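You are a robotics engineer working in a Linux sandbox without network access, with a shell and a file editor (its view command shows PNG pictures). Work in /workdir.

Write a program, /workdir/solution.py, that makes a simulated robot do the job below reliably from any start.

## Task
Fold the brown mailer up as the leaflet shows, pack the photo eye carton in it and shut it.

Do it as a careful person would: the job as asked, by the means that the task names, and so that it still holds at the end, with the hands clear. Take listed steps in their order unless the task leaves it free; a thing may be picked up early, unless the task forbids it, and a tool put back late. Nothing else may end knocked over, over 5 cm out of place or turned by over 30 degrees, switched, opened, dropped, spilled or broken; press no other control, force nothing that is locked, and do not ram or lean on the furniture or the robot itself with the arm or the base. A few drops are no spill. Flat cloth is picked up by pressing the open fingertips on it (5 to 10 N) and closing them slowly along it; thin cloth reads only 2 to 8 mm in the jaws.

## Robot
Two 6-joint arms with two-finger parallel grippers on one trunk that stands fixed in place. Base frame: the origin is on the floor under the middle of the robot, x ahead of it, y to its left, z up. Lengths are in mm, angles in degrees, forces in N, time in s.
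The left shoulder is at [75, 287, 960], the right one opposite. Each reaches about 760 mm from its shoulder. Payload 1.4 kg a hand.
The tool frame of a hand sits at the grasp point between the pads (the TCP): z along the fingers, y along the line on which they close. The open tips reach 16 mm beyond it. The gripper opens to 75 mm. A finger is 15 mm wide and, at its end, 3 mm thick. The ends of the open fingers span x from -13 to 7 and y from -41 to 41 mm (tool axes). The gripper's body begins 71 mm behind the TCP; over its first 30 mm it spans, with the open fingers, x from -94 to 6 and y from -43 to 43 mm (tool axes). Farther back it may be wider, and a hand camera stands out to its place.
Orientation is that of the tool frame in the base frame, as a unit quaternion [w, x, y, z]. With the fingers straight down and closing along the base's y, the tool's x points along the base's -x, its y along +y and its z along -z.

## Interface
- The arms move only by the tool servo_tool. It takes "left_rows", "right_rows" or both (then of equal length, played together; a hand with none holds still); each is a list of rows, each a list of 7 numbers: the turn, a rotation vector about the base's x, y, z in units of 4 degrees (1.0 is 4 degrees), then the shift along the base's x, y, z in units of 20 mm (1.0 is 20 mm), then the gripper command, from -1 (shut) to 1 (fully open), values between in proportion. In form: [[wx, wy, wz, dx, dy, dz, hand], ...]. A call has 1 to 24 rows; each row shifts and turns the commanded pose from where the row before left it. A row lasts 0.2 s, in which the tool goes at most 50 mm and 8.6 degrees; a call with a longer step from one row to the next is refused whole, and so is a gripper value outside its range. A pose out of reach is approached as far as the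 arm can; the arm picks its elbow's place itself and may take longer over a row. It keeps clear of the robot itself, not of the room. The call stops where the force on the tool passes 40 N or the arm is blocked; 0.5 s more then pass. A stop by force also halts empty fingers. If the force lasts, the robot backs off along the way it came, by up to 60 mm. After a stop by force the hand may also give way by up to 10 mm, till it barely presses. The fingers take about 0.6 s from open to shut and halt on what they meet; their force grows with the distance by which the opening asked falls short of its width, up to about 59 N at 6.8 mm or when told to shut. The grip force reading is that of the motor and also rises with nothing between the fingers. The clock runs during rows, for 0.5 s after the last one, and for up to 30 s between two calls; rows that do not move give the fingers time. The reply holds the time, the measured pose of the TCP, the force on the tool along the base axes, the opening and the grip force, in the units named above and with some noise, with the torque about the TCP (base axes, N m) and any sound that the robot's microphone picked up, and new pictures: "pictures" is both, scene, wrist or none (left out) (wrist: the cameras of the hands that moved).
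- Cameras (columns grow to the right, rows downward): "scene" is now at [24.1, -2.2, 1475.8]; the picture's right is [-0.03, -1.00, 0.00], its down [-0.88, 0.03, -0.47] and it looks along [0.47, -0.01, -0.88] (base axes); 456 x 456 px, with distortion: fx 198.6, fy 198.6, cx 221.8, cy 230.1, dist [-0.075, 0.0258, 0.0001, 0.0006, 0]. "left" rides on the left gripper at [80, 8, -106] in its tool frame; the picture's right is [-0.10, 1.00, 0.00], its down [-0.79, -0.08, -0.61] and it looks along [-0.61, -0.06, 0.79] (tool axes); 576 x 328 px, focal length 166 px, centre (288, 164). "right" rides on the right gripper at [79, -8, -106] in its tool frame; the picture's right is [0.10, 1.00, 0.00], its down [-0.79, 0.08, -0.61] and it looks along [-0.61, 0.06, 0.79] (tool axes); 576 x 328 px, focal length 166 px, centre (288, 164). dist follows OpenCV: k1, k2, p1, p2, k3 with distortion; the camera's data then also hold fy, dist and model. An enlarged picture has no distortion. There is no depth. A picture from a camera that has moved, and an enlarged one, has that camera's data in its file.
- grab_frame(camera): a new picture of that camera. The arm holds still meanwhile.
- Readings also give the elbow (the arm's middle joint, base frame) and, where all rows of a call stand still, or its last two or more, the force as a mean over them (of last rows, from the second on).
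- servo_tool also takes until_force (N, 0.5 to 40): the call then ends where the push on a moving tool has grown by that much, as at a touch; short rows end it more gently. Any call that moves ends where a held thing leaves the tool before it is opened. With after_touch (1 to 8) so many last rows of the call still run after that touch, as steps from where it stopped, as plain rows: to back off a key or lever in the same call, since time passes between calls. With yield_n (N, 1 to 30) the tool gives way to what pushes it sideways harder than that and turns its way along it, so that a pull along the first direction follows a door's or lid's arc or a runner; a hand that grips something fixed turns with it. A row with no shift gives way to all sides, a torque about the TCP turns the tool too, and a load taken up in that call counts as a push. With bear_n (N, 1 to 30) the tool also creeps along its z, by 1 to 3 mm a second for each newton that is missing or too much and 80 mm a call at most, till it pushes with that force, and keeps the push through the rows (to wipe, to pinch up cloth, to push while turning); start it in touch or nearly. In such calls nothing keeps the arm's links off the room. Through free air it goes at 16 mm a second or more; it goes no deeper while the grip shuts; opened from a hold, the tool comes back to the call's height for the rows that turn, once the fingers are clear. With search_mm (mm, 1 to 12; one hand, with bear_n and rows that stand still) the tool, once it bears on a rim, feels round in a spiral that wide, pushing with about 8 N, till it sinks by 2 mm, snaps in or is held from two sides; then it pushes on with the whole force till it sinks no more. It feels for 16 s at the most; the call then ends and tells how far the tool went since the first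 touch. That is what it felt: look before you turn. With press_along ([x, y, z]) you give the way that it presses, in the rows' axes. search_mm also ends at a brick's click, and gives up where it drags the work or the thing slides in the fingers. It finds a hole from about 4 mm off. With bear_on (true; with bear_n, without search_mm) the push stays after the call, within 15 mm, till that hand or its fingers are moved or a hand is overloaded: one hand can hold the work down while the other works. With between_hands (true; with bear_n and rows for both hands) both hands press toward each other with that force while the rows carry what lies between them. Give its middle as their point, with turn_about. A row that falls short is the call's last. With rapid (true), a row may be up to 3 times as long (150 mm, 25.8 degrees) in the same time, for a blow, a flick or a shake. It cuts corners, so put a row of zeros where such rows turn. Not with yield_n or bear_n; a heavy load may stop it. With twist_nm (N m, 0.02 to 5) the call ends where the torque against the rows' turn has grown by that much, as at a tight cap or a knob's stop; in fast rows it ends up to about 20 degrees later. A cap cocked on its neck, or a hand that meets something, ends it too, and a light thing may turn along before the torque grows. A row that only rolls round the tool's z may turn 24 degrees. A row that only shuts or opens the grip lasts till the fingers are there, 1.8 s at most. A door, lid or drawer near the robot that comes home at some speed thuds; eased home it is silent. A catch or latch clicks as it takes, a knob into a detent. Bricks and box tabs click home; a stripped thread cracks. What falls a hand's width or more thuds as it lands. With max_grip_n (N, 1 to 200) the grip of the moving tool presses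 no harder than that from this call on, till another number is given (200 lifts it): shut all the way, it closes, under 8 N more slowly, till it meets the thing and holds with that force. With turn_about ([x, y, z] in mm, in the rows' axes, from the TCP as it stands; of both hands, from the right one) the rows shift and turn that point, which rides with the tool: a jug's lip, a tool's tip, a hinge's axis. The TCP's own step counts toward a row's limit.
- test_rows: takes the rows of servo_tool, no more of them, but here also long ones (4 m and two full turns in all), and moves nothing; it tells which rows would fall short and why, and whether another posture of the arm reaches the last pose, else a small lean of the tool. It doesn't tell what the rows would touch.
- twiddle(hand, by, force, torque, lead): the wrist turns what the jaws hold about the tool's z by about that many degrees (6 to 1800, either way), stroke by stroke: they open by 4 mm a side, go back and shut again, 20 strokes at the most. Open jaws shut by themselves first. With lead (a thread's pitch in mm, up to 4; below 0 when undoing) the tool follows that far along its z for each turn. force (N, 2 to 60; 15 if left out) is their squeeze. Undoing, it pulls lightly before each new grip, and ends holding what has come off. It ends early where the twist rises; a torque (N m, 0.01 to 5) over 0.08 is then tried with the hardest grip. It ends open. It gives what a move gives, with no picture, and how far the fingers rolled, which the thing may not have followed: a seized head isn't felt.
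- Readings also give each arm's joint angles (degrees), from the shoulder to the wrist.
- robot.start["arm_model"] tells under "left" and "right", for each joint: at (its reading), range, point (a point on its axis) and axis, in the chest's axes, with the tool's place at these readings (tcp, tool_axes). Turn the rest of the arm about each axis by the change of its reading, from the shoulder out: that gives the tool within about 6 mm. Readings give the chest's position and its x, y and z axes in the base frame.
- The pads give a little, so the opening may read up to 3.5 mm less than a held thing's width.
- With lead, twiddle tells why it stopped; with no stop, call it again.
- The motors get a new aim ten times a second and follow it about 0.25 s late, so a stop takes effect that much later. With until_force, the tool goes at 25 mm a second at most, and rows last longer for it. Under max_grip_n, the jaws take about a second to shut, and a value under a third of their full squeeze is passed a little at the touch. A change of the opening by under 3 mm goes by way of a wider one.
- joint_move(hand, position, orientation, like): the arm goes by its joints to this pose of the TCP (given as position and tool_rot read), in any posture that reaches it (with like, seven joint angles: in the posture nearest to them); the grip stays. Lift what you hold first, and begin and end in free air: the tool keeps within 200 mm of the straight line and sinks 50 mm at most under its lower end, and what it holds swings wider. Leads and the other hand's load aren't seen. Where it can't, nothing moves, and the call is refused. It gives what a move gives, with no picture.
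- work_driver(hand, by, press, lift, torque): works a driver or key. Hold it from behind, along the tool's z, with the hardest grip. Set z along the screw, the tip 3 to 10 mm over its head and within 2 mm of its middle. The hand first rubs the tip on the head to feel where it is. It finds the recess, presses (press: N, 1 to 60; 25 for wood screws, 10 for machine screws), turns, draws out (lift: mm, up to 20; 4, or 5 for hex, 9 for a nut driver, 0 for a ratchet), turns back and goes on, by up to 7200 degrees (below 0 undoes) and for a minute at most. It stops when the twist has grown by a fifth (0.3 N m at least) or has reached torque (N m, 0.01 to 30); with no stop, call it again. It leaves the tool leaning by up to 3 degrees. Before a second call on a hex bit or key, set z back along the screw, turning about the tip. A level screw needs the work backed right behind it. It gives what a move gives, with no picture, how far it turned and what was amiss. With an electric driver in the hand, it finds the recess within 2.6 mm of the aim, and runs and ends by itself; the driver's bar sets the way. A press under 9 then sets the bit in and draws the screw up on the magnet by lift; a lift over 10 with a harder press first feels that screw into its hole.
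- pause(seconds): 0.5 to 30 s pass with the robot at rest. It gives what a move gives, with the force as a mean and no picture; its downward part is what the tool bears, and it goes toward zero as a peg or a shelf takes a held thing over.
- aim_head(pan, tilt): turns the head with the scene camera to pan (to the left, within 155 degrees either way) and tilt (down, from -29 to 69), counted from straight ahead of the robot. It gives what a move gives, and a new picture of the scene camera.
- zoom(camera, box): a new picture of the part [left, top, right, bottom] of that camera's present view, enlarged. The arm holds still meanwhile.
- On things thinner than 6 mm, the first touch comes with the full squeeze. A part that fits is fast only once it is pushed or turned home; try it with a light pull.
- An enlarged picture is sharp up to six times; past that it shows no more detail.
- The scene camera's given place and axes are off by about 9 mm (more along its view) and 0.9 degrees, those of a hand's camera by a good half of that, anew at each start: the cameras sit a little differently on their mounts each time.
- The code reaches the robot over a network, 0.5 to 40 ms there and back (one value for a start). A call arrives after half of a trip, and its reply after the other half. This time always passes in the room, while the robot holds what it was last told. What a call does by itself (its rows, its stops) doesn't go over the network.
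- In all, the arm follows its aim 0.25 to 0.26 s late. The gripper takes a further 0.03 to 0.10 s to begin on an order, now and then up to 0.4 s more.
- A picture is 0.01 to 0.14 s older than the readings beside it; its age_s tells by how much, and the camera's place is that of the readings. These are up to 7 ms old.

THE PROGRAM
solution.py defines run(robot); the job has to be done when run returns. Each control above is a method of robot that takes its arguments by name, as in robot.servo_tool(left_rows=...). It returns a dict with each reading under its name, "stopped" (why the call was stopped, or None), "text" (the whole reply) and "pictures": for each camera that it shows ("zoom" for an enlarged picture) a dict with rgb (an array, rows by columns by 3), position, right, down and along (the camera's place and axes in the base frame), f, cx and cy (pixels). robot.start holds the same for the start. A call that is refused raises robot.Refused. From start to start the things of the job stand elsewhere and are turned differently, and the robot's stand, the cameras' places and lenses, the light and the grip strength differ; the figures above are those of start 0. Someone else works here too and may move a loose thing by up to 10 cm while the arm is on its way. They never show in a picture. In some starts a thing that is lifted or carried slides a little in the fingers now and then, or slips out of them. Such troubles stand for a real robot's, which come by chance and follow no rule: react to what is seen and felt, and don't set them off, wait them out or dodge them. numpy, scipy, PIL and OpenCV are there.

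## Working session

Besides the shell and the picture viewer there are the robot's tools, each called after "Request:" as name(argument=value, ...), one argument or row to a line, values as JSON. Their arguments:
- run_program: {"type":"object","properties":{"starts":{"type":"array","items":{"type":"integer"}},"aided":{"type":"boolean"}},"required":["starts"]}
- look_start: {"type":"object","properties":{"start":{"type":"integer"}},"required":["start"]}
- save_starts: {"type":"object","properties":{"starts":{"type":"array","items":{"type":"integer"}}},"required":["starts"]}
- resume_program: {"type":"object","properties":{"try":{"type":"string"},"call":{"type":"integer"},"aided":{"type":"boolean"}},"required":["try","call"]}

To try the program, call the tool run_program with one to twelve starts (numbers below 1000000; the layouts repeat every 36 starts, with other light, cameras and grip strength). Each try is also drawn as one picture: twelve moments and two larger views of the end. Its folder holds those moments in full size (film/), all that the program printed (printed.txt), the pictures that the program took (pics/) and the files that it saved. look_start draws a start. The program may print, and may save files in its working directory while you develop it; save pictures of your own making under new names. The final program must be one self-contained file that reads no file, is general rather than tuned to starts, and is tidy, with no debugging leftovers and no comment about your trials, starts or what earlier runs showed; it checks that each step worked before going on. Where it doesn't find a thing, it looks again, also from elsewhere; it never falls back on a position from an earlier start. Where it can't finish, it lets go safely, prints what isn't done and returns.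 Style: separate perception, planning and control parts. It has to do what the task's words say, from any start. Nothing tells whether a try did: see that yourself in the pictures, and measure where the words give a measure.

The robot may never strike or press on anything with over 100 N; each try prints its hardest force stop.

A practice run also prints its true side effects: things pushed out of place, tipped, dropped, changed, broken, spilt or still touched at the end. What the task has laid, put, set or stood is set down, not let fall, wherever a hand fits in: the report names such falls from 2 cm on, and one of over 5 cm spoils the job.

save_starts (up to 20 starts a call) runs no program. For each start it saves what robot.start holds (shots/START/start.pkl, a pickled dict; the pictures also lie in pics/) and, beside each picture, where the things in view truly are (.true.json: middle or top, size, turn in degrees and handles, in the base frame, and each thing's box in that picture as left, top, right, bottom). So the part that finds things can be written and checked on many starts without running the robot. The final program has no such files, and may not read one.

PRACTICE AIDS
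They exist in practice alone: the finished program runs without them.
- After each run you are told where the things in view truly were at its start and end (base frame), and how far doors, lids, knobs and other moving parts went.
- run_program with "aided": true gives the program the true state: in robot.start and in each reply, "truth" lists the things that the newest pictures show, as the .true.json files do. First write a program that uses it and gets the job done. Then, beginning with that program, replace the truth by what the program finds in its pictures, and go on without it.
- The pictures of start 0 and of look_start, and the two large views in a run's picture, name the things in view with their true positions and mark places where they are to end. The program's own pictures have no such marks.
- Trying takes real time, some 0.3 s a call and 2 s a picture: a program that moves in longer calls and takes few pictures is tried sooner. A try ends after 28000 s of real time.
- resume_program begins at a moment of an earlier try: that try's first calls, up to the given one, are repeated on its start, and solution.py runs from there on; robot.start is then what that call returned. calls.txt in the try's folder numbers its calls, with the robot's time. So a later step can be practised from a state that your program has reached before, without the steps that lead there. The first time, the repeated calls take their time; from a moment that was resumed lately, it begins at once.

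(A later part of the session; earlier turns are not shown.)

Request:
run_program(
  starts=[0,1,3,4,7,8,10,12,14,15,16,17],
  aided=true,
)

```text
start 0: the program ran to its end; ended at 888 s after 514 calls; force stops 0; side effects: none; picture: runs/117_start0/film.png
truly, at the start (base frame, mm): brown mailer middle [348.0, 27.0, 731.0], turned -37.0 degrees; photo eye carton middle [558.0, -109.0, 743.0], turned 79.0 degrees; brown mailer inside top [350.0, 30.0, 733.0], turned -37.0 degrees; brown mailer left outer wall middle [252.0, 98.0, 731.0], turned to -0.0 degrees (shut 90.0, open 0.0); brown mailer left wall top middle [228.0, 116.0, 731.0], turned to 0.0 degrees (shut 90.0, open 0.0); brown mailer left inner wall middle [204.0, 133.0, 731.0], turned to 0.0 degrees (shut 90.0, open 0.0); brown mailer left back ear middle [305.0, 161.0, 731.0], turned to 0.0 degrees (shut 90.0, open 0.0); brown mailer left front ear middle [207.0, 29.0, 731.0], turned to -0.0 degrees (shut 90.0, open 0.0); brown mailer back wall middle [398.0, 94.0, 731.0], turned to -0.0 degrees (shut 90.0, open 0.0); brown mailer front wall middle [299.0, -40.0, 731.0], turned to 0.0 degrees (shut 90.0, open 0.0); brown mailer left lid wing middle [365.0, 220.0, 731.0], turned to 0.0 degrees (shut 90.0, open 0.0); brown mailer lid middle [446.0, 159.0, 731.0], turned to -0.0 degrees (shut 90.0, open 0.0); brown mailer right outer wall middle [444.0, -45.0, 731.0], turned to -0.0 degrees (shut 90.0, open 0.0); brown mailer right back ear middle [489.0, 24.0, 731.0], turned to 0.0 degrees (shut 90.0, open 0.0); brown mailer right front ear middle [392.0, -107.0, 731.0], turned to -0.0 degrees (shut 90.0, open 0.0); brown mailer right wall top middle [468.0, -62.0, 731.0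], turned to 0.0 degrees (shut 90.0, open 0.0)
truly, at the end (base frame, mm): brown mailer middle [381.0, 49.0, 731.0], turned -91.0 degrees; brown mailer inside top [385.0, 49.0, 733.0], turned -91.0 degrees; brown mailer left wall top middle [382.0, 139.0, 785.0], turned to 81.6 degrees (shut 90.0, open 0.0); brown mailer left front ear middle [349.0, 140.0, 758.0], turned to 89.5 degrees (shut 90.0, open 0.0); brown mailer left outer wall middle [382.0, 143.0, 758.0], turned to 89.5 degrees (shut 90.0, open 0.0); brown mailer left inner wall middle [382.0, 136.0, 759.0], turned to 97.5 degrees (shut 90.0, open 0.0); brown mailer left lid wing middle [382.0, 132.0, 763.0], turned to 89.1 degrees (shut 90.0, open 0.0); brown mailer left back ear middle [413.0, 139.0, 756.0], turned to 89.5 degrees (shut 90.0, open 0.0)
truly, parts that move: brown mailer left outer wall turns from 90 (shut) to 0 (open) degrees: -0 at the start, -0 to 90.5 on the way, 89.5 at the end; brown mailer left wall top turns from 90 (shut) to 0 (open) degrees: 0 at the start, 0 to 99 on the way, 81.6 at the end; brown mailer left inner wall turns from 90 (shut) to 0 (open) degrees: 0 at the start, 0 to 109.9 on the way, 97.5 at the end; brown mailer left back ear turns from 90 (shut) to 0 (open) degrees: 0 at the start, -26.8 to 150.5 on the way, 89.5 at the end; brown mailer left front ear turns from 90 (shut) to 0 (open) degrees: -0 at the start, -2.7 to 153.9 on the way, 89.5 at the end; brown mailer back wall turns from 90 (shut) to 0 (open) degrees: -0 at the start, -0.2 to 149 on the way, 91.4 at the end; brown mailer front wall turns from 90 (shut) to 0 (open) degrees: 0 at the start, -3.4 to 136 on the way, 86.7 at the end; brown mailer left lid wing turns from 90 (shut) to 0 (open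) degrees: 0 at the start, -0.1 to 172 on the way, 89.1 at the end

start 1: the program ran to its end; ended at 711 s after 417 calls; force stops 0; side effects: none; picture: runs/117_start1/film.png
truly, at the start (base frame, mm): brown mailer middle [435.0, 113.0, 731.0], turned -81.0 degrees; photo eye carton middle [650.0, -155.0, 743.0], turned 32.0 degrees; brown mailer inside top [439.0, 113.0, 733.0], turned -81.0 degrees; brown mailer left front ear middle [337.0, 214.0, 731.0], turned to -0.0 degrees (shut 90.0, open 0.0); brown mailer front wall middle [353.0, 100.0, 731.0], turned to 0.0 degrees (shut 90.0, open 0.0); brown mailer left outer wall middle [417.0, 231.0, 731.0], turned to -0.0 degrees (shut 90.0, open 0.0); brown mailer left wall top middle [413.0, 261.0, 731.0], turned to 0.0 degrees (shut 90.0, open 0.0); brown mailer left inner wall middle [408.0, 290.0, 731.0], turned to 0.0 degrees (shut 90.0, open 0.0); brown mailer right front ear middle [371.0, -13.0, 731.0], turned to -0.0 degrees (shut 90.0, open 0.0); brown mailer left back ear middle [499.0, 238.0, 731.0], turned to 0.0 degrees (shut 90.0, open 0.0); brown mailer back wall middle [517.0, 125.0, 731.0], turned to -0.0 degrees (shut 90.0, open 0.0); brown mailer right outer wall middle [453.0, -6.0, 731.0], turned to -0.0 degrees (shut 90.0, open 0.0); brown mailer right wall top middle [457.0, -35.0, 731.0], turned to 0.0 degrees (shut 90.0, open 0.0); brown mailer right inner wall middle [462.0, -64.0, 731.0], turned to 0.0 degrees (shut 90.0, open 0.0); brown mailer right back ear middle [533.0, 12.0, 731.0], turned to 0.0 degrees (shut 90.0, open 0.0); brown mailer left lid wing middle [584.0, 237.0, 731.0], turned to 0.0 degrees (shut 90.0, open 0.0)
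truly, at the end (base frame, mm): brown mailer middle [388.0, 112.0, 731.0], turned -90.0 degrees; photo eye carton middle [650.0, -155.0, 743.0], turned 32.0 degrees; brown mailer inside top [392.0, 112.0, 733.0], turned -90.0 degrees; brown mailer left wall top middle [388.0, 203.0, 785.0], turned to 84.1 degrees (shut 90.0, open 0.0); brown mailer left lid wing middle [452.0, 214.0, 840.0], turned to 0.1 degrees (shut 90.0, open 0.0); brown mailer left outer wall middle [388.0, 206.0, 758.0], turned to 89.5 degrees (shut 90.0, open 0.0); brown mailer left inner wall middle [388.0, 199.0, 759.0], turned to 95.0 degrees (shut 90.0, open 0.0); brown mailer left back ear middle [421.0, 203.0, 758.0], turned to 89.5 degrees (shut 90.0, open 0.0); brown mailer front wall middle [331.0, 112.0, 758.0], turned to 89.5 degrees (shut 90.0, open 0.0); brown mailer tuck flap middle [458.0, 113.0, 917.0], turned to 0.8 degrees (shut 90.0, open 0.0)
truly, parts that move: brown mailer left front ear turns from 90 (shut) to 0 (open) degrees: -0 at the start, -11 to 155.6 on the way, 89.5 at the end; brown mailer front wall turns from 90 (shut) to 0 (open) degrees: 0 at the start, -6.7 to 140.1 on the way, 89.5 at the end; brown mailer left outer wall turns from 90 (shut) to 0 (open) degrees: -0 at the start, -0 to 90.5 on the way, 89.5 at the end; brown mailer left wall top turns from 90 (shut) to 0 (open) degrees: 0 at the start, 0 to 98.9 on the way, 84.1 at the end; brown mailer left inner wall turns from 90 (shut) to 0 (open) degrees: 0 at the start, 0 to 112.1 on the way, 95 at the end; brown mailer right front ear turns from 90 (shut) to 0 (open) degrees: -0 at the start, -11 to 159.1 on the way, 89.5 at the end; brown mailer left back ear turns from 90 (shut) to 0 (open) degrees: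 0 at the start, -26.9 to 151.8 on the way, 89.5 at the end; brown mailer back wall turns from 90 (shut) to 0 (open) degrees: -0 at the start, -0 to 149.2 on the way, 86.6 at the end

start 3: the program ran to its end; ended at 772 s after 452 calls; force stops 0; side effects: none; picture: runs/117_start3/film.png
truly, at the start (base frame, mm): brown mailer middle [381.0, -27.0, 731.0], turned -36.0 degrees; photo eye carton middle [602.0, -206.0, 743.0], turned 87.0 degrees; brown mailer inside top [383.0, -24.0, 733.0], turned -36.0 degrees; leaflet middle [637.0, 324.0, 863.0], turned -62.0 degrees; brown mailer left lid wing middle [396.0, 166.0, 731.0], turned to 0.0 degrees (shut 90.0, open 0.0); brown mailer tuck flap middle [523.0, 169.0, 731.0], turned to -0.0 degrees (shut 90.0, open 0.0); brown mailer left back ear middle [336.0, 106.0, 731.0], turned to 0.0 degrees (shut 90.0, open 0.0); brown mailer lid middle [477.0, 106.0, 731.0], turned to -0.0 degrees (shut 90.0, open 0.0)
truly, at the end (base frame, mm): brown mailer middle [378.0, 20.0, 731.0], turned -89.0 degrees; photo eye carton middle [377.0, 1.0, 746.0], turned 89.0 degrees; brown mailer inside top [382.0, 20.0, 733.0], turned -89.0 degrees; brown mailer left wall top middle [376.0, 110.0, 784.0], turned to 92.6 degrees (shut 90.0, open 0.0); brown mailer left front ear middle [343.0, 110.0, 758.0], turned to 89.5 degrees (shut 90.0, open 0.0); brown mailer left outer wall middle [376.0, 114.0, 758.0], turned to 89.5 degrees (shut 90.0, open 0.0); brown mailer right wall top middle [379.0, -70.0, 785.0], turned to 82.6 degrees (shut 90.0, open 0.0); brown mailer right front ear middle [345.0, -71.0, 758.0], turned to 89.5 degrees (shut 90.0, open 0.0); brown mailer left inner wall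 middle [376.0, 106.0, 758.0], turned to 86.6 degrees (shut 90.0, open 0.0); leaflet middle [637.0, 324.0, 863.0], turned -62.0 degrees; brown mailer left lid wing middle [376.0, 101.0, 763.0], turned to 91.8 degrees (shut 90.0, open 0.0); brown mailer right outer wall middle [379.0, -74.0, 758.0], turned to 89.5 degrees (shut 90.0, open 0.0); brown mailer left back ear middle [407.0, 111.0, 756.0], turned to 89.5 degrees (shut 90.0, open 0.0); brown mailer right inner wall middle [379.0, -66.0, 759.0], turned to 96.5 degrees (shut 90.0, open 0.0)
truly, parts that move: brown mailer left lid wing turns from 90 (shut) to 0 (open) degrees: 0 at the start, 0 to 172 on the way, 91.8 at the end; brown mailer tuck flap turns from 90 (shut) to 0 (open) degrees: -0 at the start, -0 to 117.1 on the way, 88.5 at the end; brown mailer left back ear turns from 90 (shut) to 0 (open) degrees: 0 at the start, -29.6 to 150.8 on the way, 89.5 at the end; brown mailer lid turns from 90 (shut) to 0 (open) degrees: -0 at the start, -42.2 to 91 on the way, 91 at the end; brown mailer right front ear turns from 90 (shut) to 0 (open) degrees: -0 at the start, -23.7 to 162.2 on the way, 89.5 at the end; brown mailer front wall turns from 90 (shut) to 0 (open) degrees: 0 at the start, -4.9 to 145.6 on the way, 85.9 at the end; brown mailer back wall turns from 90 (shut) to 0 (open) degrees: -0 at the start, -0.1 to 150.2 on the way, 91.4 at the end; brown mailer left outer wall turns from 90 (shut) to 0 (open) degrees: -0 at the start, -0.1 to 90.5 on the way, 89.5 at the end

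start 4: the program ran to its end; ended at 563 s after 302 calls; force stops 0; side effects: none; picture: runs/117_start4/film.png
truly, at the start (base frame, mm): brown mailer middle [377.0, 166.0, 731.0], turned -13.0 degrees; photo eye carton middle [664.0, -98.0, 743.0], turned 39.0 degrees; brown mailer inside top [378.0, 170.0, 733.0], turned -13.0 degrees; brown mailer left back ear middle [283.0, 271.0, 731.0], turned to 0.0 degrees (shut 90.0, open 0.0); brown mailer back wall middle [395.0, 247.0, 731.0], turned to -0.0 degrees (shut 90.0, open 0.0); brown mailer left lid wing middle [315.0, 350.0, 731.0], turned to 0.0 degrees (shut 90.0, open 0.0); brown mailer lid middle [413.0, 326.0, 731.0], turned to -0.0 degrees (shut 90.0, open 0.0); brown mailer left outer wall middle [260.0, 192.0, 731.0], turned to -0.0 degrees (shut 90.0, open 0.0); brown mailer left wall top middle [231.0, 199.0, 731.0], turned to 0.0 degrees (shut 90.0, open 0.0); brown mailer left inner wall middle [202.0, 205.0, 731.0], turned to 0.0 degrees (shut 90.0, open 0.0); brown mailer tuck flap middle [430.0, 402.0, 731.0], turned to -0.0 degrees (shut 90.0, open 0.0); brown mailer left front ear middle [247.0, 111.0, 731.0], turned to -0.0 degrees (shut 90.0, open 0.0); brown mailer right back ear middle [507.0, 220.0, 731.0], turned to 0.0 degrees (shut 90.0, open 0.0); brown mailer front wall middle [359.0, 85.0, 731.0], turned to 0.0 degrees (shut 90.0, open 0.0); brown mailer right lid wing middle [512.0, 305.0, 731.0], turned to 0.0 degrees (shut 90.0, open 0.0); brown mailer right outer wall middle [494.0, 139.0, 731.0], turned to -0.0 degrees (shut 90.0, open 0.0)
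truly, at the end (base frame, mm): brown mailer middle [472.0, 3.0, 731.0], turned -55.0 degrees; photo eye carton middle [666.0, -97.0, 743.0], turned 39.0 degrees; brown mailer inside top [475.0, 6.0, 733.0], turned -55.0 degrees; brown mailer right front ear middle [486.0, -127.0, 756.0], turned to -4.0 degrees (shut 90.0, open 0.0); brown mailer left lid wing middle [476.0, 129.0, 839.0], turned to 0.0 degrees (shut 90.0, open 0.0)
truly, parts that move: brown mailer left back ear turns from 90 (shut) to 0 (open) degrees: 0 at the start, -27.8 to 148.7 on the way, 79 at the end; brown mailer back wall turns from 90 (shut) to 0 (open) degrees: -0 at the start, -0.1 to 149.4 on the way, 80.5 at the end; brown mailer left lid wing turns from 90 (shut) to 0 (open) degrees: 0 at the start, 0 to 1.7 on the way, 0 at the end; brown mailer lid turns from 90 (shut) to 0 (open) degrees: -0 at the start, -0.9 to 4 on the way, -0.8 at the end; brown mailer left outer wall turns from 90 (shut) to 0 (open) degrees: -0 at the start, -0 to 90.7 on the way, 51.3 at the end; brown mailer left wall top turns from 90 (shut) to 0 (open) degrees: 0 at the start, -5 to 99.1 on the way, 24.2 at the end; brown mailer left inner wall turns from 90 (shut) to 0 (open) degrees: 0 at the start, 0 to 126.3 on the way, 75.3 at the end; brown mailer tuck flap turns from 90 (shut) to 0 (open) degrees: -0 at the start, -0 to 0.1 on the way, 0.1 at the end

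start 7: the program ran to its end; ended at 631 s after 379 calls; force stops 0; side effects: none; picture: runs/117_start7/film.png
truly, at the start (base frame, mm): brown mailer middle [396.0, 133.0, 731.0], turned -56.0 degrees; photo eye carton middle [572.0, -61.0, 743.0], turned 79.0 degrees; brown mailer inside top [399.0, 135.0, 733.0], turned -56.0 degrees; brown mailer left outer wall middle [328.0, 232.0, 731.0], turned to -0.0 degrees (shut 90.0, open 0.0); brown mailer left wall top middle [312.0, 257.0, 731.0], turned to 0.0 degrees (shut 90.0, open 0.0); brown mailer left front ear middle [264.0, 182.0, 731.0], turned to -0.0 degrees (shut 90.0, open 0.0); brown mailer left inner wall middle [295.0, 281.0, 731.0], turned to 0.0 degrees (shut 90.0, open 0.0); brown mailer left back ear middle [399.0, 274.0, 731.0], turned to 0.0 degrees (shut 90.0, open 0.0); brown mailer front wall middle [327.0, 87.0, 731.0], turned to 0.0 degrees (shut 90.0, open 0.0); brown mailer back wall middle [465.0, 180.0, 731.0], turned to -0.0 degrees (shut 90.0, open 0.0); brown mailer left lid wing middle [476.0, 310.0, 731.0], turned to 0.0 degrees (shut 90.0, open 0.0); brown mailer lid middle [532.0, 225.0, 731.0], turned to -0.0 degrees (shut 90.0, open 0.0); brown mailer right outer wall middle [463.0, 34.0, 731.0], turned to -0.0 degrees (shut 90.0, open 0.0); brown mailer right front ear middle [392.0, -8.0, 731.0], turned to -0.0 degrees (shut 90.0, open 0.0); brown mailer right back ear middle [528.0, 84.0, 731.0], turned to 0.0 degrees (shut 90.0, open 0.0); brown mailer right wall top middle [480.0, 9.0, 731.0], turned to 0.0 degrees (shut 90.0, open 0.0)
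truly, at the end (base frame, mm): brown mailer middle [397.0, 37.0, 731.0], turned -89.0 degrees; photo eye carton middle [572.0, -61.0, 743.0], turned 79.0 degrees; brown mailer inside top [401.0, 37.0, 733.0], turned -89.0 degrees; leaflet middle [629.0, 506.0, 863.0], turned -49.0 degrees; brown mailer left lid wing middle [456.0, 140.0, 841.0], turned to 1.3 degrees (shut 90.0, open 0.0); brown mailer left wall top middle [395.0, 128.0, 785.0], turned to 80.7 degrees (shut 90.0, open 0.0); brown mailer left front ear middle [363.0, 127.0, 757.0], turned to 89.5 degrees (shut 90.0, open 0.0); brown mailer left outer wall middle [395.0, 131.0, 758.0], turned to 89.5 degrees (shut 90.0, open 0.0); brown mailer left inner wall middle [395.0, 124.0, 760.0], turned to 98.5 degrees (shut 90.0, open 0.0); brown mailer left back ear middle [428.0, 128.0, 758.0], turned to 89.5 degrees (shut 90.0, open 0.0)
truly, parts that move: brown mailer left outer wall turns from 90 (shut) to 0 (open) degrees: -0 at the start, -0 to 90.5 on the way, 89.5 at the end; brown mailer left wall top turns from 90 (shut) to 0 (open) degrees: 0 at the start, 0 to 98.8 on the way, 80.7 at the end; brown mailer left front ear turns from 90 (shut) to 0 (open) degrees: -0 at the start, -4.2 to 157 on the way, 89.5 at the end; brown mailer left inner wall turns from 90 (shut) to 0 (open) degrees: 0 at the start, 0 to 109.8 on the way, 98.5 at the end; brown mailer left back ear turns from 90 (shut) to 0 (open) degrees: 0 at the start, -26.2 to 152.1 on the way, 89.5 at the end; brown mailer front wall turns from 90 (shut) to 0 (open) degrees: 0 at the start, -3.2 to 136.7 on the way, 89.5 at the end; brown mailer back wall turns from 90 (shut) to 0 (open) degrees: -0 at the start, -0 to 148.8 on the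 way, 87.9 at the end; brown mailer left lid wing turns from 90 (shut) to 0 (open) degrees: 0 at the start, 0 to 1.5 on the way, 1.3 at the end

start 8: the program ran to its end; ended at 856 s after 478 calls; force stops 0; side effects: none; picture: runs/117_start8/film.png
truly, at the start (base frame, mm): brown mailer middle [393.0, -56.0, 731.0], turned -69.0 degrees; photo eye carton middle [570.0, -178.0, 743.0], turned -173.0 degrees; brown mailer inside top [397.0, -54.0, 733.0], turned -69.0 degrees; brown mailer right front ear middle [358.0, -192.0, 731.0], turned to -0.0 degrees (shut 90.0, open 0.0); brown mailer left front ear middle [276.0, 21.0, 731.0], turned to -0.0 degrees (shut 90.0, open 0.0); brown mailer left wall top middle [339.0, 84.0, 731.0], turned to 0.0 degrees (shut 90.0, open 0.0); brown mailer left outer wall middle [350.0, 56.0, 731.0], turned to -0.0 degrees (shut 90.0, open 0.0); brown mailer left inner wall middle [328.0, 111.0, 731.0], turned to 0.0 degrees (shut 90.0, open 0.0); brown mailer right outer wall middle [437.0, -168.0, 731.0], turned to -0.0 degrees (shut 90.0, open 0.0); brown mailer right wall top middle [447.0, -196.0, 731.0], turned to 0.0 degrees (shut 90.0, open 0.0); brown mailer front wall middle [316.0, -86.0, 731.0], turned to 0.0 degrees (shut 90.0, open 0.0); brown mailer right inner wall middle [458.0, -223.0, 731.0], turned to 0.0 degrees (shut 90.0, open 0.0); brown mailer left back ear middle [428.0, 81.0, 731.0], turned to 0.0 degrees (shut 90.0, open 0.0); brown mailer right back ear middle [511.0, -133.0, 731.0], turned to -0.0 degrees (shut 90.0, open 0.0); brown mailer back wall middle [471.0, -26.0, 731.0], turned to -0.0 degrees (shut 90.0, open 0.0); brown mailer left lid wing middle [511.0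, 98.0, 731.0], turned to 0.0 degrees (shut 90.0, open 0.0)
truly, at the end (base frame, mm): brown mailer middle [377.0, 23.0, 731.0], turned -94.0 degrees; photo eye carton middle [375.0, 5.0, 746.0], turned -93.0 degrees; brown mailer inside top [381.0, 23.0, 733.0], turned -94.0 degrees; brown mailer left front ear middle [350.0, 115.0, 758.0], turned to 89.5 degrees (shut 90.0, open 0.0); brown mailer right wall top middle [370.0, -67.0, 785.0], turned to 83.0 degrees (shut 90.0, open 0.0); brown mailer left wall top middle [383.0, 113.0, 785.0], turned to 81.3 degrees (shut 90.0, open 0.0); leaflet middle [598.0, 313.0, 863.0], turned -46.0 degrees; brown mailer right front ear middle [337.0, -65.0, 758.0], turned to 89.5 degrees (shut 90.0, open 0.0); brown mailer left outer wall middle [383.0, 116.0, 758.0], turned to 89.5 degrees (shut 90.0, open 0.0); brown mailer right outer wall middle [370.0, -70.0, 758.0], turned to 89.5 degrees (shut 90.0, open 0.0); brown mailer left inner wall middle [383.0, 109.0, 760.0], turned to 97.9 degrees (shut 90.0, open 0.0); brown mailer right inner wall middle [371.0, -63.0, 759.0], turned to 96.1 degrees (shut 90.0, open 0.0)
truly, parts that move: brown mailer right front ear turns from 90 (shut) to 0 (open) degrees: -0 at the start, -16.8 to 158 on the way, 89.5 at the end; brown mailer left front ear turns from 90 (shut) to 0 (open) degrees: -0 at the start, -16.8 to 155 on the way, 89.5 at the end; brown mailer left wall top turns from 90 (shut) to 0 (open) degrees: 0 at the start, 0 to 98.3 on the way, 81.3 at the end; brown mailer left outer wall turns from 90 (shut) to 0 (open) degrees: -0 at the start, -0 to 90.5 on the way, 89.5 at the end; brown mailer left inner wall turns from 90 (shut) to 0 (open) degrees: 0 at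 the start, 0 to 111.2 on the way, 97.9 at the end; brown mailer right outer wall turns from 90 (shut) to 0 (open) degrees: -0 at the start, -0 to 90.5 on the way, 89.5 at the end; brown mailer right wall top turns from 90 (shut) to 0 (open) degrees: 0 at the start, 0 to 99.2 on the way, 83 at the end; brown mailer front wall turns from 90 (shut) to 0 (open) degrees: 0 at the start, -3.4 to 142.9 on the way, 86.7 at the end

start 10: the program ran to its end; ended at 843 s after 475 calls; force stops 0; side effects: none; picture: runs/117_start10/film.png
truly, at the start (base frame, mm): brown mailer middle [376.0, 81.0, 731.0], turned 15.0 degrees; photo eye carton middle [524.0, -151.0, 743.0], turned -152.0 degrees; brown mailer inside top [375.0, 85.0, 733.0], turned 15.0 degrees; brown mailer back wall middle [355.0, 162.0, 731.0], turned to -0.0 degrees (shut 90.0, open 0.0); brown mailer left back ear middle [245.0, 131.0, 731.0], turned to 0.0 degrees (shut 90.0, open 0.0); brown mailer left outer wall middle [260.0, 51.0, 731.0], turned to -0.0 degrees (shut 90.0, open 0.0); brown mailer left lid wing middle [236.0, 216.0, 731.0], turned to 0.0 degrees (shut 90.0, open 0.0); brown mailer lid middle [335.0, 240.0, 731.0], turned to -0.0 degrees (shut 90.0, open 0.0); brown mailer left wall top middle [231.0, 43.0, 731.0], turned to 0.0 degrees (shut 90.0, open 0.0); brown mailer left inner wall middle [203.0, 36.0, 731.0], turned to 0.0 degrees (shut 90.0, open 0.0); brown mailer front wall middle [397.0, 1.0, 731.0], turned to 0.0 degrees (shut 90.0, open 0.0); brown mailer left front ear middle [286.0, -27.0, 731.0], turned to -0.0 degrees (shut 90.0, open 0.0); brown mailer right back ear middle [466.0, 189.0, 731.0], turned to 0.0 degrees (shut 90.0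, open 0.0); brown mailer tuck flap middle [315.0, 316.0, 731.0], turned to -0.0 degrees (shut 90.0, open 0.0); brown mailer right lid wing middle [432.0, 267.0, 731.0], turned to 0.0 degrees (shut 90.0, open 0.0); brown mailer right outer wall middle [492.0, 112.0, 731.0], turned to -0.0 degrees (shut 90.0, open 0.0)
truly, at the end (base frame, mm): brown mailer middle [384.0, 19.0, 731.0], turned -91.0 degrees; brown mailer inside top [388.0, 19.0, 733.0], turned -91.0 degrees; brown mailer right wall top middle [381.0, -71.0, 785.0], turned to 84.8 degrees (shut 90.0, open 0.0); brown mailer right front ear middle [347.0, -70.0, 759.0], turned to 89.4 degrees (shut 90.0, open 0.0); brown mailer right outer wall middle [381.0, -74.0, 758.0], turned to 89.5 degrees (shut 90.0, open 0.0); leaflet middle [630.0, 386.0, 863.0], turned -32.0 degrees; brown mailer right inner wall middle [381.0, -67.0, 759.0], turned to 94.4 degrees (shut 90.0, open 0.0); brown mailer right lid wing middle [381.0, -63.0, 763.0], turned to 89.3 degrees (shut 90.0, open 0.0); brown mailer right back ear middle [412.0, -72.0, 756.0], turned to 89.5 degrees (shut 90.0, open 0.0); brown mailer left front ear middle [352.0, 110.0, 759.0], turned to 89.5 degrees (shut 90.0, open 0.0); brown mailer left wall top middle [386.0, 109.0, 785.0], turned to 80.3 degrees (shut 90.0, open 0.0); brown mailer left outer wall middle [386.0, 113.0, 758.0], turned to 89.5 degrees (shut 90.0, open 0.0)
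truly, parts that move: brown mailer back wall turns from 90 (shut) to 0 (open) degrees: -0 at the start, -0.1 to 148.9 on the way, 91.4 at the end; brown mailer left back ear turns from 90 (shut) to 0 (open) degrees: 0 at the start, -26.3 to 151.2 on the way, 89.5 at the end; brown mailer left outer wall turns from 90 (shut) to 0 (open) degrees: -0 at the start, -0 to 90.5 on the way, 89.5 at the end; brown mailer left lid wing turns from 90 (shut) to 0 (open) degrees: 0 at the start, 0 to 172 on the way, 89.1 at the end; brown mailer lid turns from 90 (shut) to 0 (open) degrees: -0 at the start, -38.6 to 91 on the way, 90.9 at the end; brown mailer left wall top turns from 90 (shut) to 0 (open) degrees: 0 at the start, 0 to 99.2 on the way, 80.3 at the end; brown mailer left inner wall turns from 90 (shut) to 0 (open) degrees: 0 at the start, 0 to 110.8 on the way, 98.9 at the end; brown mailer front wall turns from 90 (shut) to 0 (open) degrees: 0 at the start, -4.7 to 138.6 on the way, 85 at the end

start 12: the program ran to its end; ended at 755 s after 394 calls; force stops 0; side effects: none; picture: runs/117_start12/film.png
truly, at the start (base frame, mm): brown mailer middle [262.0, 99.0, 731.0], turned -25.0 degrees; photo eye carton middle [529.0, -119.0, 743.0], turned -109.0 degrees; brown mailer inside top [264.0, 102.0, 733.0], turned -25.0 degrees; brown mailer back wall middle [297.0, 174.0, 731.0], turned to -0.0 degrees (shut 90.0, open 0.0); brown mailer lid middle [331.0, 248.0, 731.0], turned to -0.0 degrees (shut 90.0, open 0.0); brown mailer right back ear middle [401.0, 125.0, 731.0], turned to 0.0 degrees (shut 90.0, open 0.0); brown mailer left back ear middle [193.0, 221.0, 731.0], turned to 0.0 degrees (shut 90.0, open 0.0); brown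 mailer right outer wall middle [371.0, 48.0, 731.0], turned to -0.0 degrees (shut 90.0, open 0.0); brown mailer right lid wing middle [424.0, 207.0, 731.0], turned to 0.0 degrees (shut 90.0, open 0.0); brown mailer left outer wall middle [153.0, 149.0, 731.0], turned to -0.0 degrees (shut 90.0, open 0.0); brown mailer front wall middle [228.0, 24.0, 731.0], turned to 0.0 degrees (shut 90.0, open 0.0); brown mailer left lid wing middle [240.0, 292.0, 731.0], turned to 0.0 degrees (shut 90.0, open 0.0); brown mailer right wall top middle [398.0, 36.0, 731.0], turned to 0.0 degrees (shut 90.0, open 0.0); brown mailer tuck flap middle [364.0, 319.0, 731.0], turned to -0.0 degrees (shut 90.0, open 0.0); brown mailer right front ear middle [332.0, -23.0, 731.0], turned to -0.0 degrees (shut 90.0, open 0.0); brown mailer right inner wall middle [425.0, 24.0, 731.0], turned to 0.0 degrees (shut 90.0, open 0.0)
truly, at the end (base frame, mm): brown mailer middle [384.0, 22.0, 731.0], turned -89.0 degrees; photo eye carton middle [532.0, -120.0, 743.0], turned -110.0 degrees; brown mailer inside top [388.0, 22.0, 733.0], turned -89.0 degrees; leaflet middle [603.0, 387.0, 863.0], turned -50.0 degrees; brown mailer right lid wing middle [448.0, -79.0, 840.0], turned to 0.1 degrees (shut 90.0, open 0.0); brown mailer right wall top middle [385.0, -68.0, 785.0], turned to 79.5 degrees (shut 90.0, open 0.0); brown mailer right front ear middle [353.0, -68.0, 757.0], turned to 89.5 degrees (shut 90.0, open 0.0); brown mailer right outer wall middle [385.0, -71.0, 758.0], turned to 89.5 degrees (shut 90.0, open 0.0); brown mailer right inner wall middle [385.0, -64.0, 760.0], turned to 99.6 degrees (shut 90.0, open 0.0); brown mailer left front ear middle [351.0, 112.0, 757.0], turned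 to 89.5 degrees (shut 90.0, open 0.0); brown mailer left wall top middle [383.0, 112.0, 785.0], turned to 85.1 degrees (shut 90.0, open 0.0); brown mailer left lid wing middle [446.0, 124.0, 840.0], turned to 0.1 degrees (shut 90.0, open 0.0)
truly, parts that move: brown mailer back wall turns from 90 (shut) to 0 (open) degrees: -0 at the start, -0.1 to 151.4 on the way, 87.2 at the end; brown mailer lid turns from 90 (shut) to 0 (open) degrees: -0 at the start, -1.5 to 4.4 on the way, -1 at the end; brown mailer right back ear turns from 90 (shut) to 0 (open) degrees: 0 at the start, -20.2 to 154.9 on the way, 89.5 at the end; brown mailer left back ear turns from 90 (shut) to 0 (open) degrees: 0 at the start, -40.6 to 148.3 on the way, 89.5 at the end; brown mailer right outer wall turns from 90 (shut) to 0 (open) degrees: -0 at the start, -0 to 90.6 on the way, 89.5 at the end; brown mailer right lid wing turns from 90 (shut) to 0 (open) degrees: 0 at the start, -1.5 to 7.3 on the way, 0.1 at the end; brown mailer left outer wall turns from 90 (shut) to 0 (open) degrees: -0 at the start, -0 to 90.5 on the way, 89.5 at the end; brown mailer front wall turns from 90 (shut) to 0 (open) degrees: 0 at the start, -4.8 to 140.6 on the way, 89.1 at the end

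start 14: the program ran to its end; ended at 1055 s after 636 calls; force stops 2, the hardest at 40 N; side effects: none; picture: runs/117_start14/film.png
truly, at the start (base frame, mm): brown mailer middle [382.0, 86.0, 731.0], turned -81.0 degrees; photo eye carton middle [549.0, -175.0, 743.0], turned 117.0 degrees; brown mailer inside top [386.0, 86.0, 733.0], turned -81.0 degrees; brown mailer left front ear middle [283.0, 185.0, 731.0], turned to -0.0 degrees (shut 90.0, open 0.0); brown mailer front wall middle [301.0, 72.0, 731.0], turned to 0.0 degrees (shut 90.0, open 0.0); brown mailer left outer wall middle [363.0, 204.0, 731.0], turned to -0.0 degrees (shut 90.0, open 0.0); brown mailer left wall top middle [358.0, 233.0, 731.0], turned to 0.0 degrees (shut 90.0, open 0.0); brown mailer left inner wall middle [353.0, 262.0, 731.0], turned to 0.0 degrees (shut 90.0, open 0.0); brown mailer left back ear middle [444.0, 212.0, 731.0], turned to 0.0 degrees (shut 90.0, open 0.0); brown mailer back wall middle [465.0, 99.0, 731.0], turned to -0.0 degrees (shut 90.0, open 0.0); brown mailer right front ear middle [321.0, -41.0, 731.0], turned to -0.0 degrees (shut 90.0, open 0.0); brown mailer right outer wall middle [402.0, -33.0, 731.0], turned to -0.0 degrees (shut 90.0, open 0.0); brown mailer left lid wing middle [529.0, 212.0, 731.0], turned to 0.0 degrees (shut 90.0, open 0.0); brown mailer right wall top middle [407.0, -62.0, 731.0], turned to 0.0 degrees (shut 90.0, open 0.0); brown mailer right back ear middle [482.0, -14.0, 731.0], turned to 0.0 degrees (shut 90.0, open 0.0); brown mailer lid middle [545.0, 112.0, 731.0], turned to -0.0 degrees (shut 90.0, open 0.0)
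truly, at the end (base frame, mm): brown mailer middle [379.0, 57.0, 731.0], turned -88.0 degrees; photo eye carton middle [378.0, 40.0, 746.0], turned 92.0 degrees; brown mailer inside top [383.0, 57.0, 733.0], turned -88.0 degrees; brown mailer left wall top middle [376.0, 147.0, 785.0], turned to 80.8 degrees (shut 90.0, open 0.0); brown mailer left front ear middle [343.0, 146.0, 758.0], turned to 89.5 degrees (shut 90.0, open 0.0); leaflet middle [595.0, 368.0, 863.0], turned -39.0 degrees; brown mailer left outer wall middle [376.0, 150.0, 758.0], turned to 89.5 degrees (shut 90.0, open 0.0); brown mailer left inner wall middle [377.0, 143.0, 760.0], turned to 98.3 degrees (shut 90.0, open 0.0); brown mailer left lid wing middle [377.0, 139.0, 763.0], turned to 88.9 degrees (shut 90.0, open 0.0); brown mailer left back ear middle [408.0, 148.0, 756.0], turned to 89.5 degrees (shut 90.0, open 0.0)
truly, parts that move: brown mailer left front ear turns from 90 (shut) to 0 (open) degrees: -0 at the start, -25.5 to 158.5 on the way, 89.5 at the end; brown mailer front wall turns from 90 (shut) to 0 (open) degrees: 0 at the start, 0 to 146.2 on the way, 86.3 at the end; brown mailer left outer wall turns from 90 (shut) to 0 (open) degrees: -0 at the start, -0 to 90.5 on the way, 89.5 at the end; brown mailer left wall top turns from 90 (shut) to 0 (open) degrees: 0 at the start, 0 to 99 on the way, 80.8 at the end; brown mailer left inner wall turns from 90 (shut) to 0 (open) degrees: 0 at the start, 0 to 110.8 on the way, 98.3 at the end; brown mailer left back ear turns from 90 (shut) to 0 (open) degrees: 0 at the start, -34.3 to 145.9 on the way, 89.5 at the end; brown mailer back wall turns from 90 (shut) to 0 (open) degrees: -0 at the start, -0.1 to 150.5 on the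 way, 91.4 at the end; brown mailer right front ear turns from 90 (shut) to 0 (open) degrees: -0 at the start, -25.5 to 153.5 on the way, 89.5 at the end

start 15: the program ran to its end; ended at 440 s after 275 calls; force stops 0; side effects: none; picture: runs/117_start15/film.png
truly, at the start (base frame, mm): brown mailer middle [346.0, 192.0, 731.0], turned -65.0 degrees; photo eye carton middle [676.0, -92.0, 743.0], turned -143.0 degrees; brown mailer inside top [349.0, 194.0, 733.0], turned -65.0 degrees; brown mailer left outer wall middle [295.0, 301.0, 731.0], turned to -0.0 degrees (shut 90.0, open 0.0); brown mailer left wall top middle [283.0, 328.0, 731.0], turned to 0.0 degrees (shut 90.0, open 0.0); brown mailer left back ear middle [372.0, 330.0, 731.0], turned to 0.0 degrees (shut 90.0, open 0.0); brown mailer left inner wall middle [271.0, 355.0, 731.0], turned to 0.0 degrees (shut 90.0, open 0.0); brown mailer left front ear middle [223.0, 262.0, 731.0], turned to -0.0 degrees (shut 90.0, open 0.0); brown mailer back wall middle [421.0, 227.0, 731.0], turned to -0.0 degrees (shut 90.0, open 0.0); brown mailer front wall middle [270.0, 157.0, 731.0], turned to 0.0 degrees (shut 90.0, open 0.0); brown mailer left lid wing middle [454.0, 353.0, 731.0], turned to 0.0 degrees (shut 90.0, open 0.0); brown mailer lid middle [495.0, 261.0, 731.0], turned to -0.0 degrees (shut 90.0, open 0.0); brown mailer right outer wall middle [396.0, 83.0, 731.0], turned to -0.0 degrees (shut 90.0, open 0.0); brown mailer right back ear middle [468.0, 122.0, 731.0], turned to 0.0 degrees (shut 90.0, open 0.0); brown mailer right front ear middle [319.0, 54.0, 731.0], turned to -0.0 degrees (shut 90.0, open 0.0); brown mailer tuck flap middle [566.0, 293.0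, 731.0], turned to -0.0 degrees (shut 90.0, open 0.0)
truly, at the end (base frame, mm): brown mailer middle [366.0, 99.0, 732.0], turned -50.0 degrees; photo eye carton middle [676.0, -92.0, 743.0], turned -143.0 degrees; brown mailer inside top [369.0, 102.0, 733.0], turned -50.0 degrees; brown mailer left inner wall middle [250.0, 236.0, 732.0], turned to -0.0 degrees (shut 90.0, open 0.0); brown mailer left wall top middle [269.0, 214.0, 732.0], turned to 0.5 degrees (shut 90.0, open 0.0); brown mailer left back ear middle [354.0, 239.0, 732.0], turned to 0.1 degrees (shut 90.0, open 0.0); brown mailer left lid wing middle [427.0, 283.0, 732.0], turned to 0.0 degrees (shut 90.0, open 0.0); brown mailer left outer wall middle [289.0, 191.0, 732.0], turned to -0.0 degrees (shut 90.0, open 0.0); brown mailer left front ear middle [230.0, 134.0, 732.0], turned to 0.1 degrees (shut 90.0, open 0.0); brown mailer lid middle [492.0, 205.0, 732.0], turned to -0.0 degrees (shut 90.0, open 0.0); brown mailer back wall middle [430.0, 153.0, 732.0], turned to 0.0 degrees (shut 90.0, open 0.0)
truly, parts that move: brown mailer left outer wall turns from 90 (shut) to 0 (open) degrees: -0 at the start, -0.1 to -0 on the way, -0 at the end; brown mailer left wall top turns from 90 (shut) to 0 (open) degrees: 0 at the start, 0 to 0.5 on the way, 0.5 at the end; brown mailer left back ear turns from 90 (shut) to 0 (open) degrees: 0 at the start, 0 to 0.1 on the way, 0.1 at the end; brown mailer left inner wall turns from 90 (shut) to 0 (open) degrees: 0 at the start, 0 to 0 on the way, -0 at the end; brown mailer left front ear turns from 90 (shut) to 0 (open) degrees: -0 at the start, -0 to 0.1 on the way, 0.1 at the end; brown mailer back wall turns from 90 (shut) to 0 (open) degrees: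 -0 at the start, -0 to -0 on the way, 0 at the end; brown mailer front wall turns from 90 (shut) to 0 (open) degrees: 0 at the start, 0 to 0 on the way, 0 at the end; brown mailer left lid wing turns from 90 (shut) to 0 (open) degrees: 0 at the start, 0 to 0 on the way, 0 at the end

start 16: the program ran to its end; ended at 636 s after 339 calls; force stops 0; side effects: spare eye on the floor; picture: runs/117_start16/film.png
truly, at the start (base frame, mm): brown mailer middle [370.0, 98.0, 731.0], turned -34.0 degrees; photo eye carton middle [521.0, -144.0, 743.0], turned 138.0 degrees; brown mailer inside top [372.0, 101.0, 733.0], turned -34.0 degrees; brown mailer back wall middle [416.0, 167.0, 731.0], turned to -0.0 degrees (shut 90.0, open 0.0); brown mailer left back ear middle [320.0, 230.0, 731.0], turned to 0.0 degrees (shut 90.0, open 0.0); brown mailer left outer wall middle [270.0, 165.0, 731.0], turned to -0.0 degrees (shut 90.0, open 0.0); brown mailer left wall top middle [245.0, 181.0, 731.0], turned to 0.0 degrees (shut 90.0, open 0.0); brown mailer lid middle [461.0, 235.0, 731.0], turned to -0.0 degrees (shut 90.0, open 0.0); brown mailer left lid wing middle [377.0, 292.0, 731.0], turned to 0.0 degrees (shut 90.0, open 0.0); brown mailer front wall middle [324.0, 29.0, 731.0], turned to 0.0 degrees (shut 90.0, open 0.0); brown mailer left inner wall middle [221.0, 197.0, 731.0], turned to 0.0 degrees (shut 90.0, open 0.0); brown mailer left front ear middle [229.0, 94.0, 731.0], turned to -0.0 degrees (shut 90.0, open 0.0); brown mailer right back ear middle [510.0, 102.0, 731.0], turned to 0.0 degrees (shut 90.0, open 0.0); brown mailer right outer wall middle [469.0, 31.0, 731.0], turned to -0.0 degrees (shut 90.0, open 0.0);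 brown mailer right lid wing middle [546.0, 180.0, 731.0], turned to 0.0 degrees (shut 90.0, open 0.0); brown mailer tuck flap middle [504.0, 299.0, 731.0], turned to -0.0 degrees (shut 90.0, open 0.0)
truly, at the end (base frame, mm): brown mailer middle [392.0, 37.0, 731.0], turned -89.0 degrees; photo eye carton middle [512.0, -348.0, 24.0], turned 74.0 degrees; brown mailer inside top [396.0, 38.0, 733.0], turned -89.0 degrees; brown mailer left lid wing middle [451.0, 140.0, 841.0], turned to 1.3 degrees (shut 90.0, open 0.0); brown mailer left wall top middle [390.0, 128.0, 785.0], turned to 83.3 degrees (shut 90.0, open 0.0); brown mailer left front ear middle [358.0, 127.0, 757.0], turned to 89.5 degrees (shut 90.0, open 0.0); brown mailer left outer wall middle [390.0, 131.0, 758.0], turned to 89.5 degrees (shut 90.0, open 0.0); brown mailer left inner wall middle [390.0, 124.0, 759.0], turned to 95.9 degrees (shut 90.0, open 0.0); brown mailer left back ear middle [423.0, 128.0, 758.0], turned to 89.5 degrees (shut 90.0, open 0.0); leaflet middle [663.0, 458.0, 863.0], turned -45.0 degrees
truly, parts that move: brown mailer back wall turns from 90 (shut) to 0 (open) degrees: -0 at the start, -0.2 to 149.1 on the way, 88.1 at the end; brown mailer left back ear turns from 90 (shut) to 0 (open) degrees: 0 at the start, -27.4 to 150.4 on the way, 89.5 at the end; brown mailer left outer wall turns from 90 (shut) to 0 (open) degrees: -0 at the start, -0 to 90.5 on the way, 89.5 at the end; brown mailer left wall top turns from 90 (shut) to 0 (open) degrees: 0 at the start, 0 to 99.2 on the way, 83.3 at the end; brown mailer lid turns from 90 (shut) to 0 (open) degrees: -0 at the start, -1.5 to 5.4 on the way, -1.4 at the end; brown mailer left lid wing turns from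 90 (shut) to 0 (open) degrees: 0 at the start, 0 to 1.5 on the way, 1.3 at the end; brown mailer front wall turns from 90 (shut) to 0 (open) degrees: 0 at the start, -4.9 to 139.7 on the way, 89.7 at the end; brown mailer left inner wall turns from 90 (shut) to 0 (open) degrees: 0 at the start, 0 to 110.9 on the way, 95.9 at the end

start 17: the program ran to its end; ended at 926 s after 550 calls; force stops 6, the hardest at 40 N; side effects: none; picture: runs/117_start17/film.png
truly, at the start (base frame, mm): brown mailer middle [414.0, 113.0, 731.0], turned -25.0 degrees; photo eye carton middle [643.0, -137.0, 743.0], turned 58.0 degrees; brown mailer inside top [416.0, 116.0, 733.0], turned -25.0 degrees; brown mailer left outer wall middle [305.0, 163.0, 731.0], turned to -0.0 degrees (shut 90.0, open 0.0); brown mailer left back ear middle [344.0, 235.0, 731.0], turned to 0.0 degrees (shut 90.0, open 0.0); brown mailer left wall top middle [278.0, 175.0, 731.0], turned to 0.0 degrees (shut 90.0, open 0.0); brown mailer back wall middle [449.0, 188.0, 731.0], turned to -0.0 degrees (shut 90.0, open 0.0); brown mailer left inner wall middle [252.0, 188.0, 731.0], turned to 0.0 degrees (shut 90.0, open 0.0); brown mailer left front ear middle [276.0, 86.0, 731.0], turned to -0.0 degrees (shut 90.0, open 0.0); brown mailer left lid wing middle [392.0, 305.0, 731.0], turned to 0.0 degrees (shut 90.0, open 0.0); brown mailer front wall middle [380.0, 37.0, 731.0], turned to 0.0 degrees (shut 90.0, open 0.0); brown mailer lid middle [483.0, 262.0, 731.0], turned to -0.0 degrees (shut 90.0, open 0.0); brown mailer right back ear middle [553.0, 139.0, 731.0], turned to 0.0 degrees (shut 90.0, open 0.0); brown mailer right outer wall middle [523.0, 62.0,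 731.0], turned to -0.0 degrees (shut 90.0, open 0.0); brown mailer tuck flap middle [516.0, 333.0, 731.0], turned to -0.0 degrees (shut 90.0, open 0.0); brown mailer right lid wing middle [576.0, 221.0, 731.0], turned to 0.0 degrees (shut 90.0, open 0.0)
truly, at the end (base frame, mm): brown mailer middle [379.0, 94.0, 731.0], turned -83.0 degrees; brown mailer inside top [383.0, 94.0, 733.0], turned -83.0 degrees; brown mailer left wall top middle [368.0, 183.0, 785.0], turned to 81.5 degrees (shut 90.0, open 0.0); brown mailer left front ear middle [336.0, 179.0, 757.0], turned to 89.5 degrees (shut 90.0, open 0.0); brown mailer left outer wall middle [367.0, 187.0, 758.0], turned to 89.5 degrees (shut 90.0, open 0.0); brown mailer left inner wall middle [368.0, 180.0, 759.0], turned to 97.7 degrees (shut 90.0, open 0.0); brown mailer left lid wing middle [369.0, 174.0, 763.0], turned to 92.1 degrees (shut 90.0, open 0.0); brown mailer left back ear middle [399.0, 187.0, 756.0], turned to 89.5 degrees (shut 90.0, open 0.0); brown mailer lid middle [379.0, 94.0, 782.0], turned to 90.9 degrees (shut 90.0, open 0.0); brown mailer front wall middle [322.0, 87.0, 758.0], turned to 88.5 degrees (shut 90.0, open 0.0); brown mailer tuck flap middle [325.0, 87.0, 757.0], turned to 88.6 degrees (shut 90.0, open 0.0)
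truly, parts that move: brown mailer left outer wall turns from 90 (shut) to 0 (open) degrees: -0 at the start, -0 to 90.5 on the way, 89.5 at the end; brown mailer left back ear turns from 90 (shut) to 0 (open) degrees: 0 at the start, -23.2 to 151.4 on the way, 89.5 at the end; brown mailer left wall top turns from 90 (shut) to 0 (open) degrees: 0 at the start, 0 to 98.6 on the way, 81.5 at the end; brown mailer back wall turns from 90 (shut) to 0 (open) degrees: -0 at the start, -0.1 to 147.9 on the way, 91.4 at the end; brown mailer left inner wall turns from 90 (shut) to 0 (open) degrees: 0 at the start, 0 to 111.1 on the way, 97.7 at the end; brown mailer left front ear turns from 90 (shut) to 0 (open) degrees: -0 at the start, -9.1 to 154.8 on the way, 89.5 at the end; brown mailer left lid wing turns from 90 (shut) to 0 (open) degrees: 0 at the start, 0 to 172 on the way, 92.1 at the end; brown mailer front wall turns from 90 (shut) to 0 (open) degrees: 0 at the start, 0 to 138.6 on the way, 88.5 at the end
```

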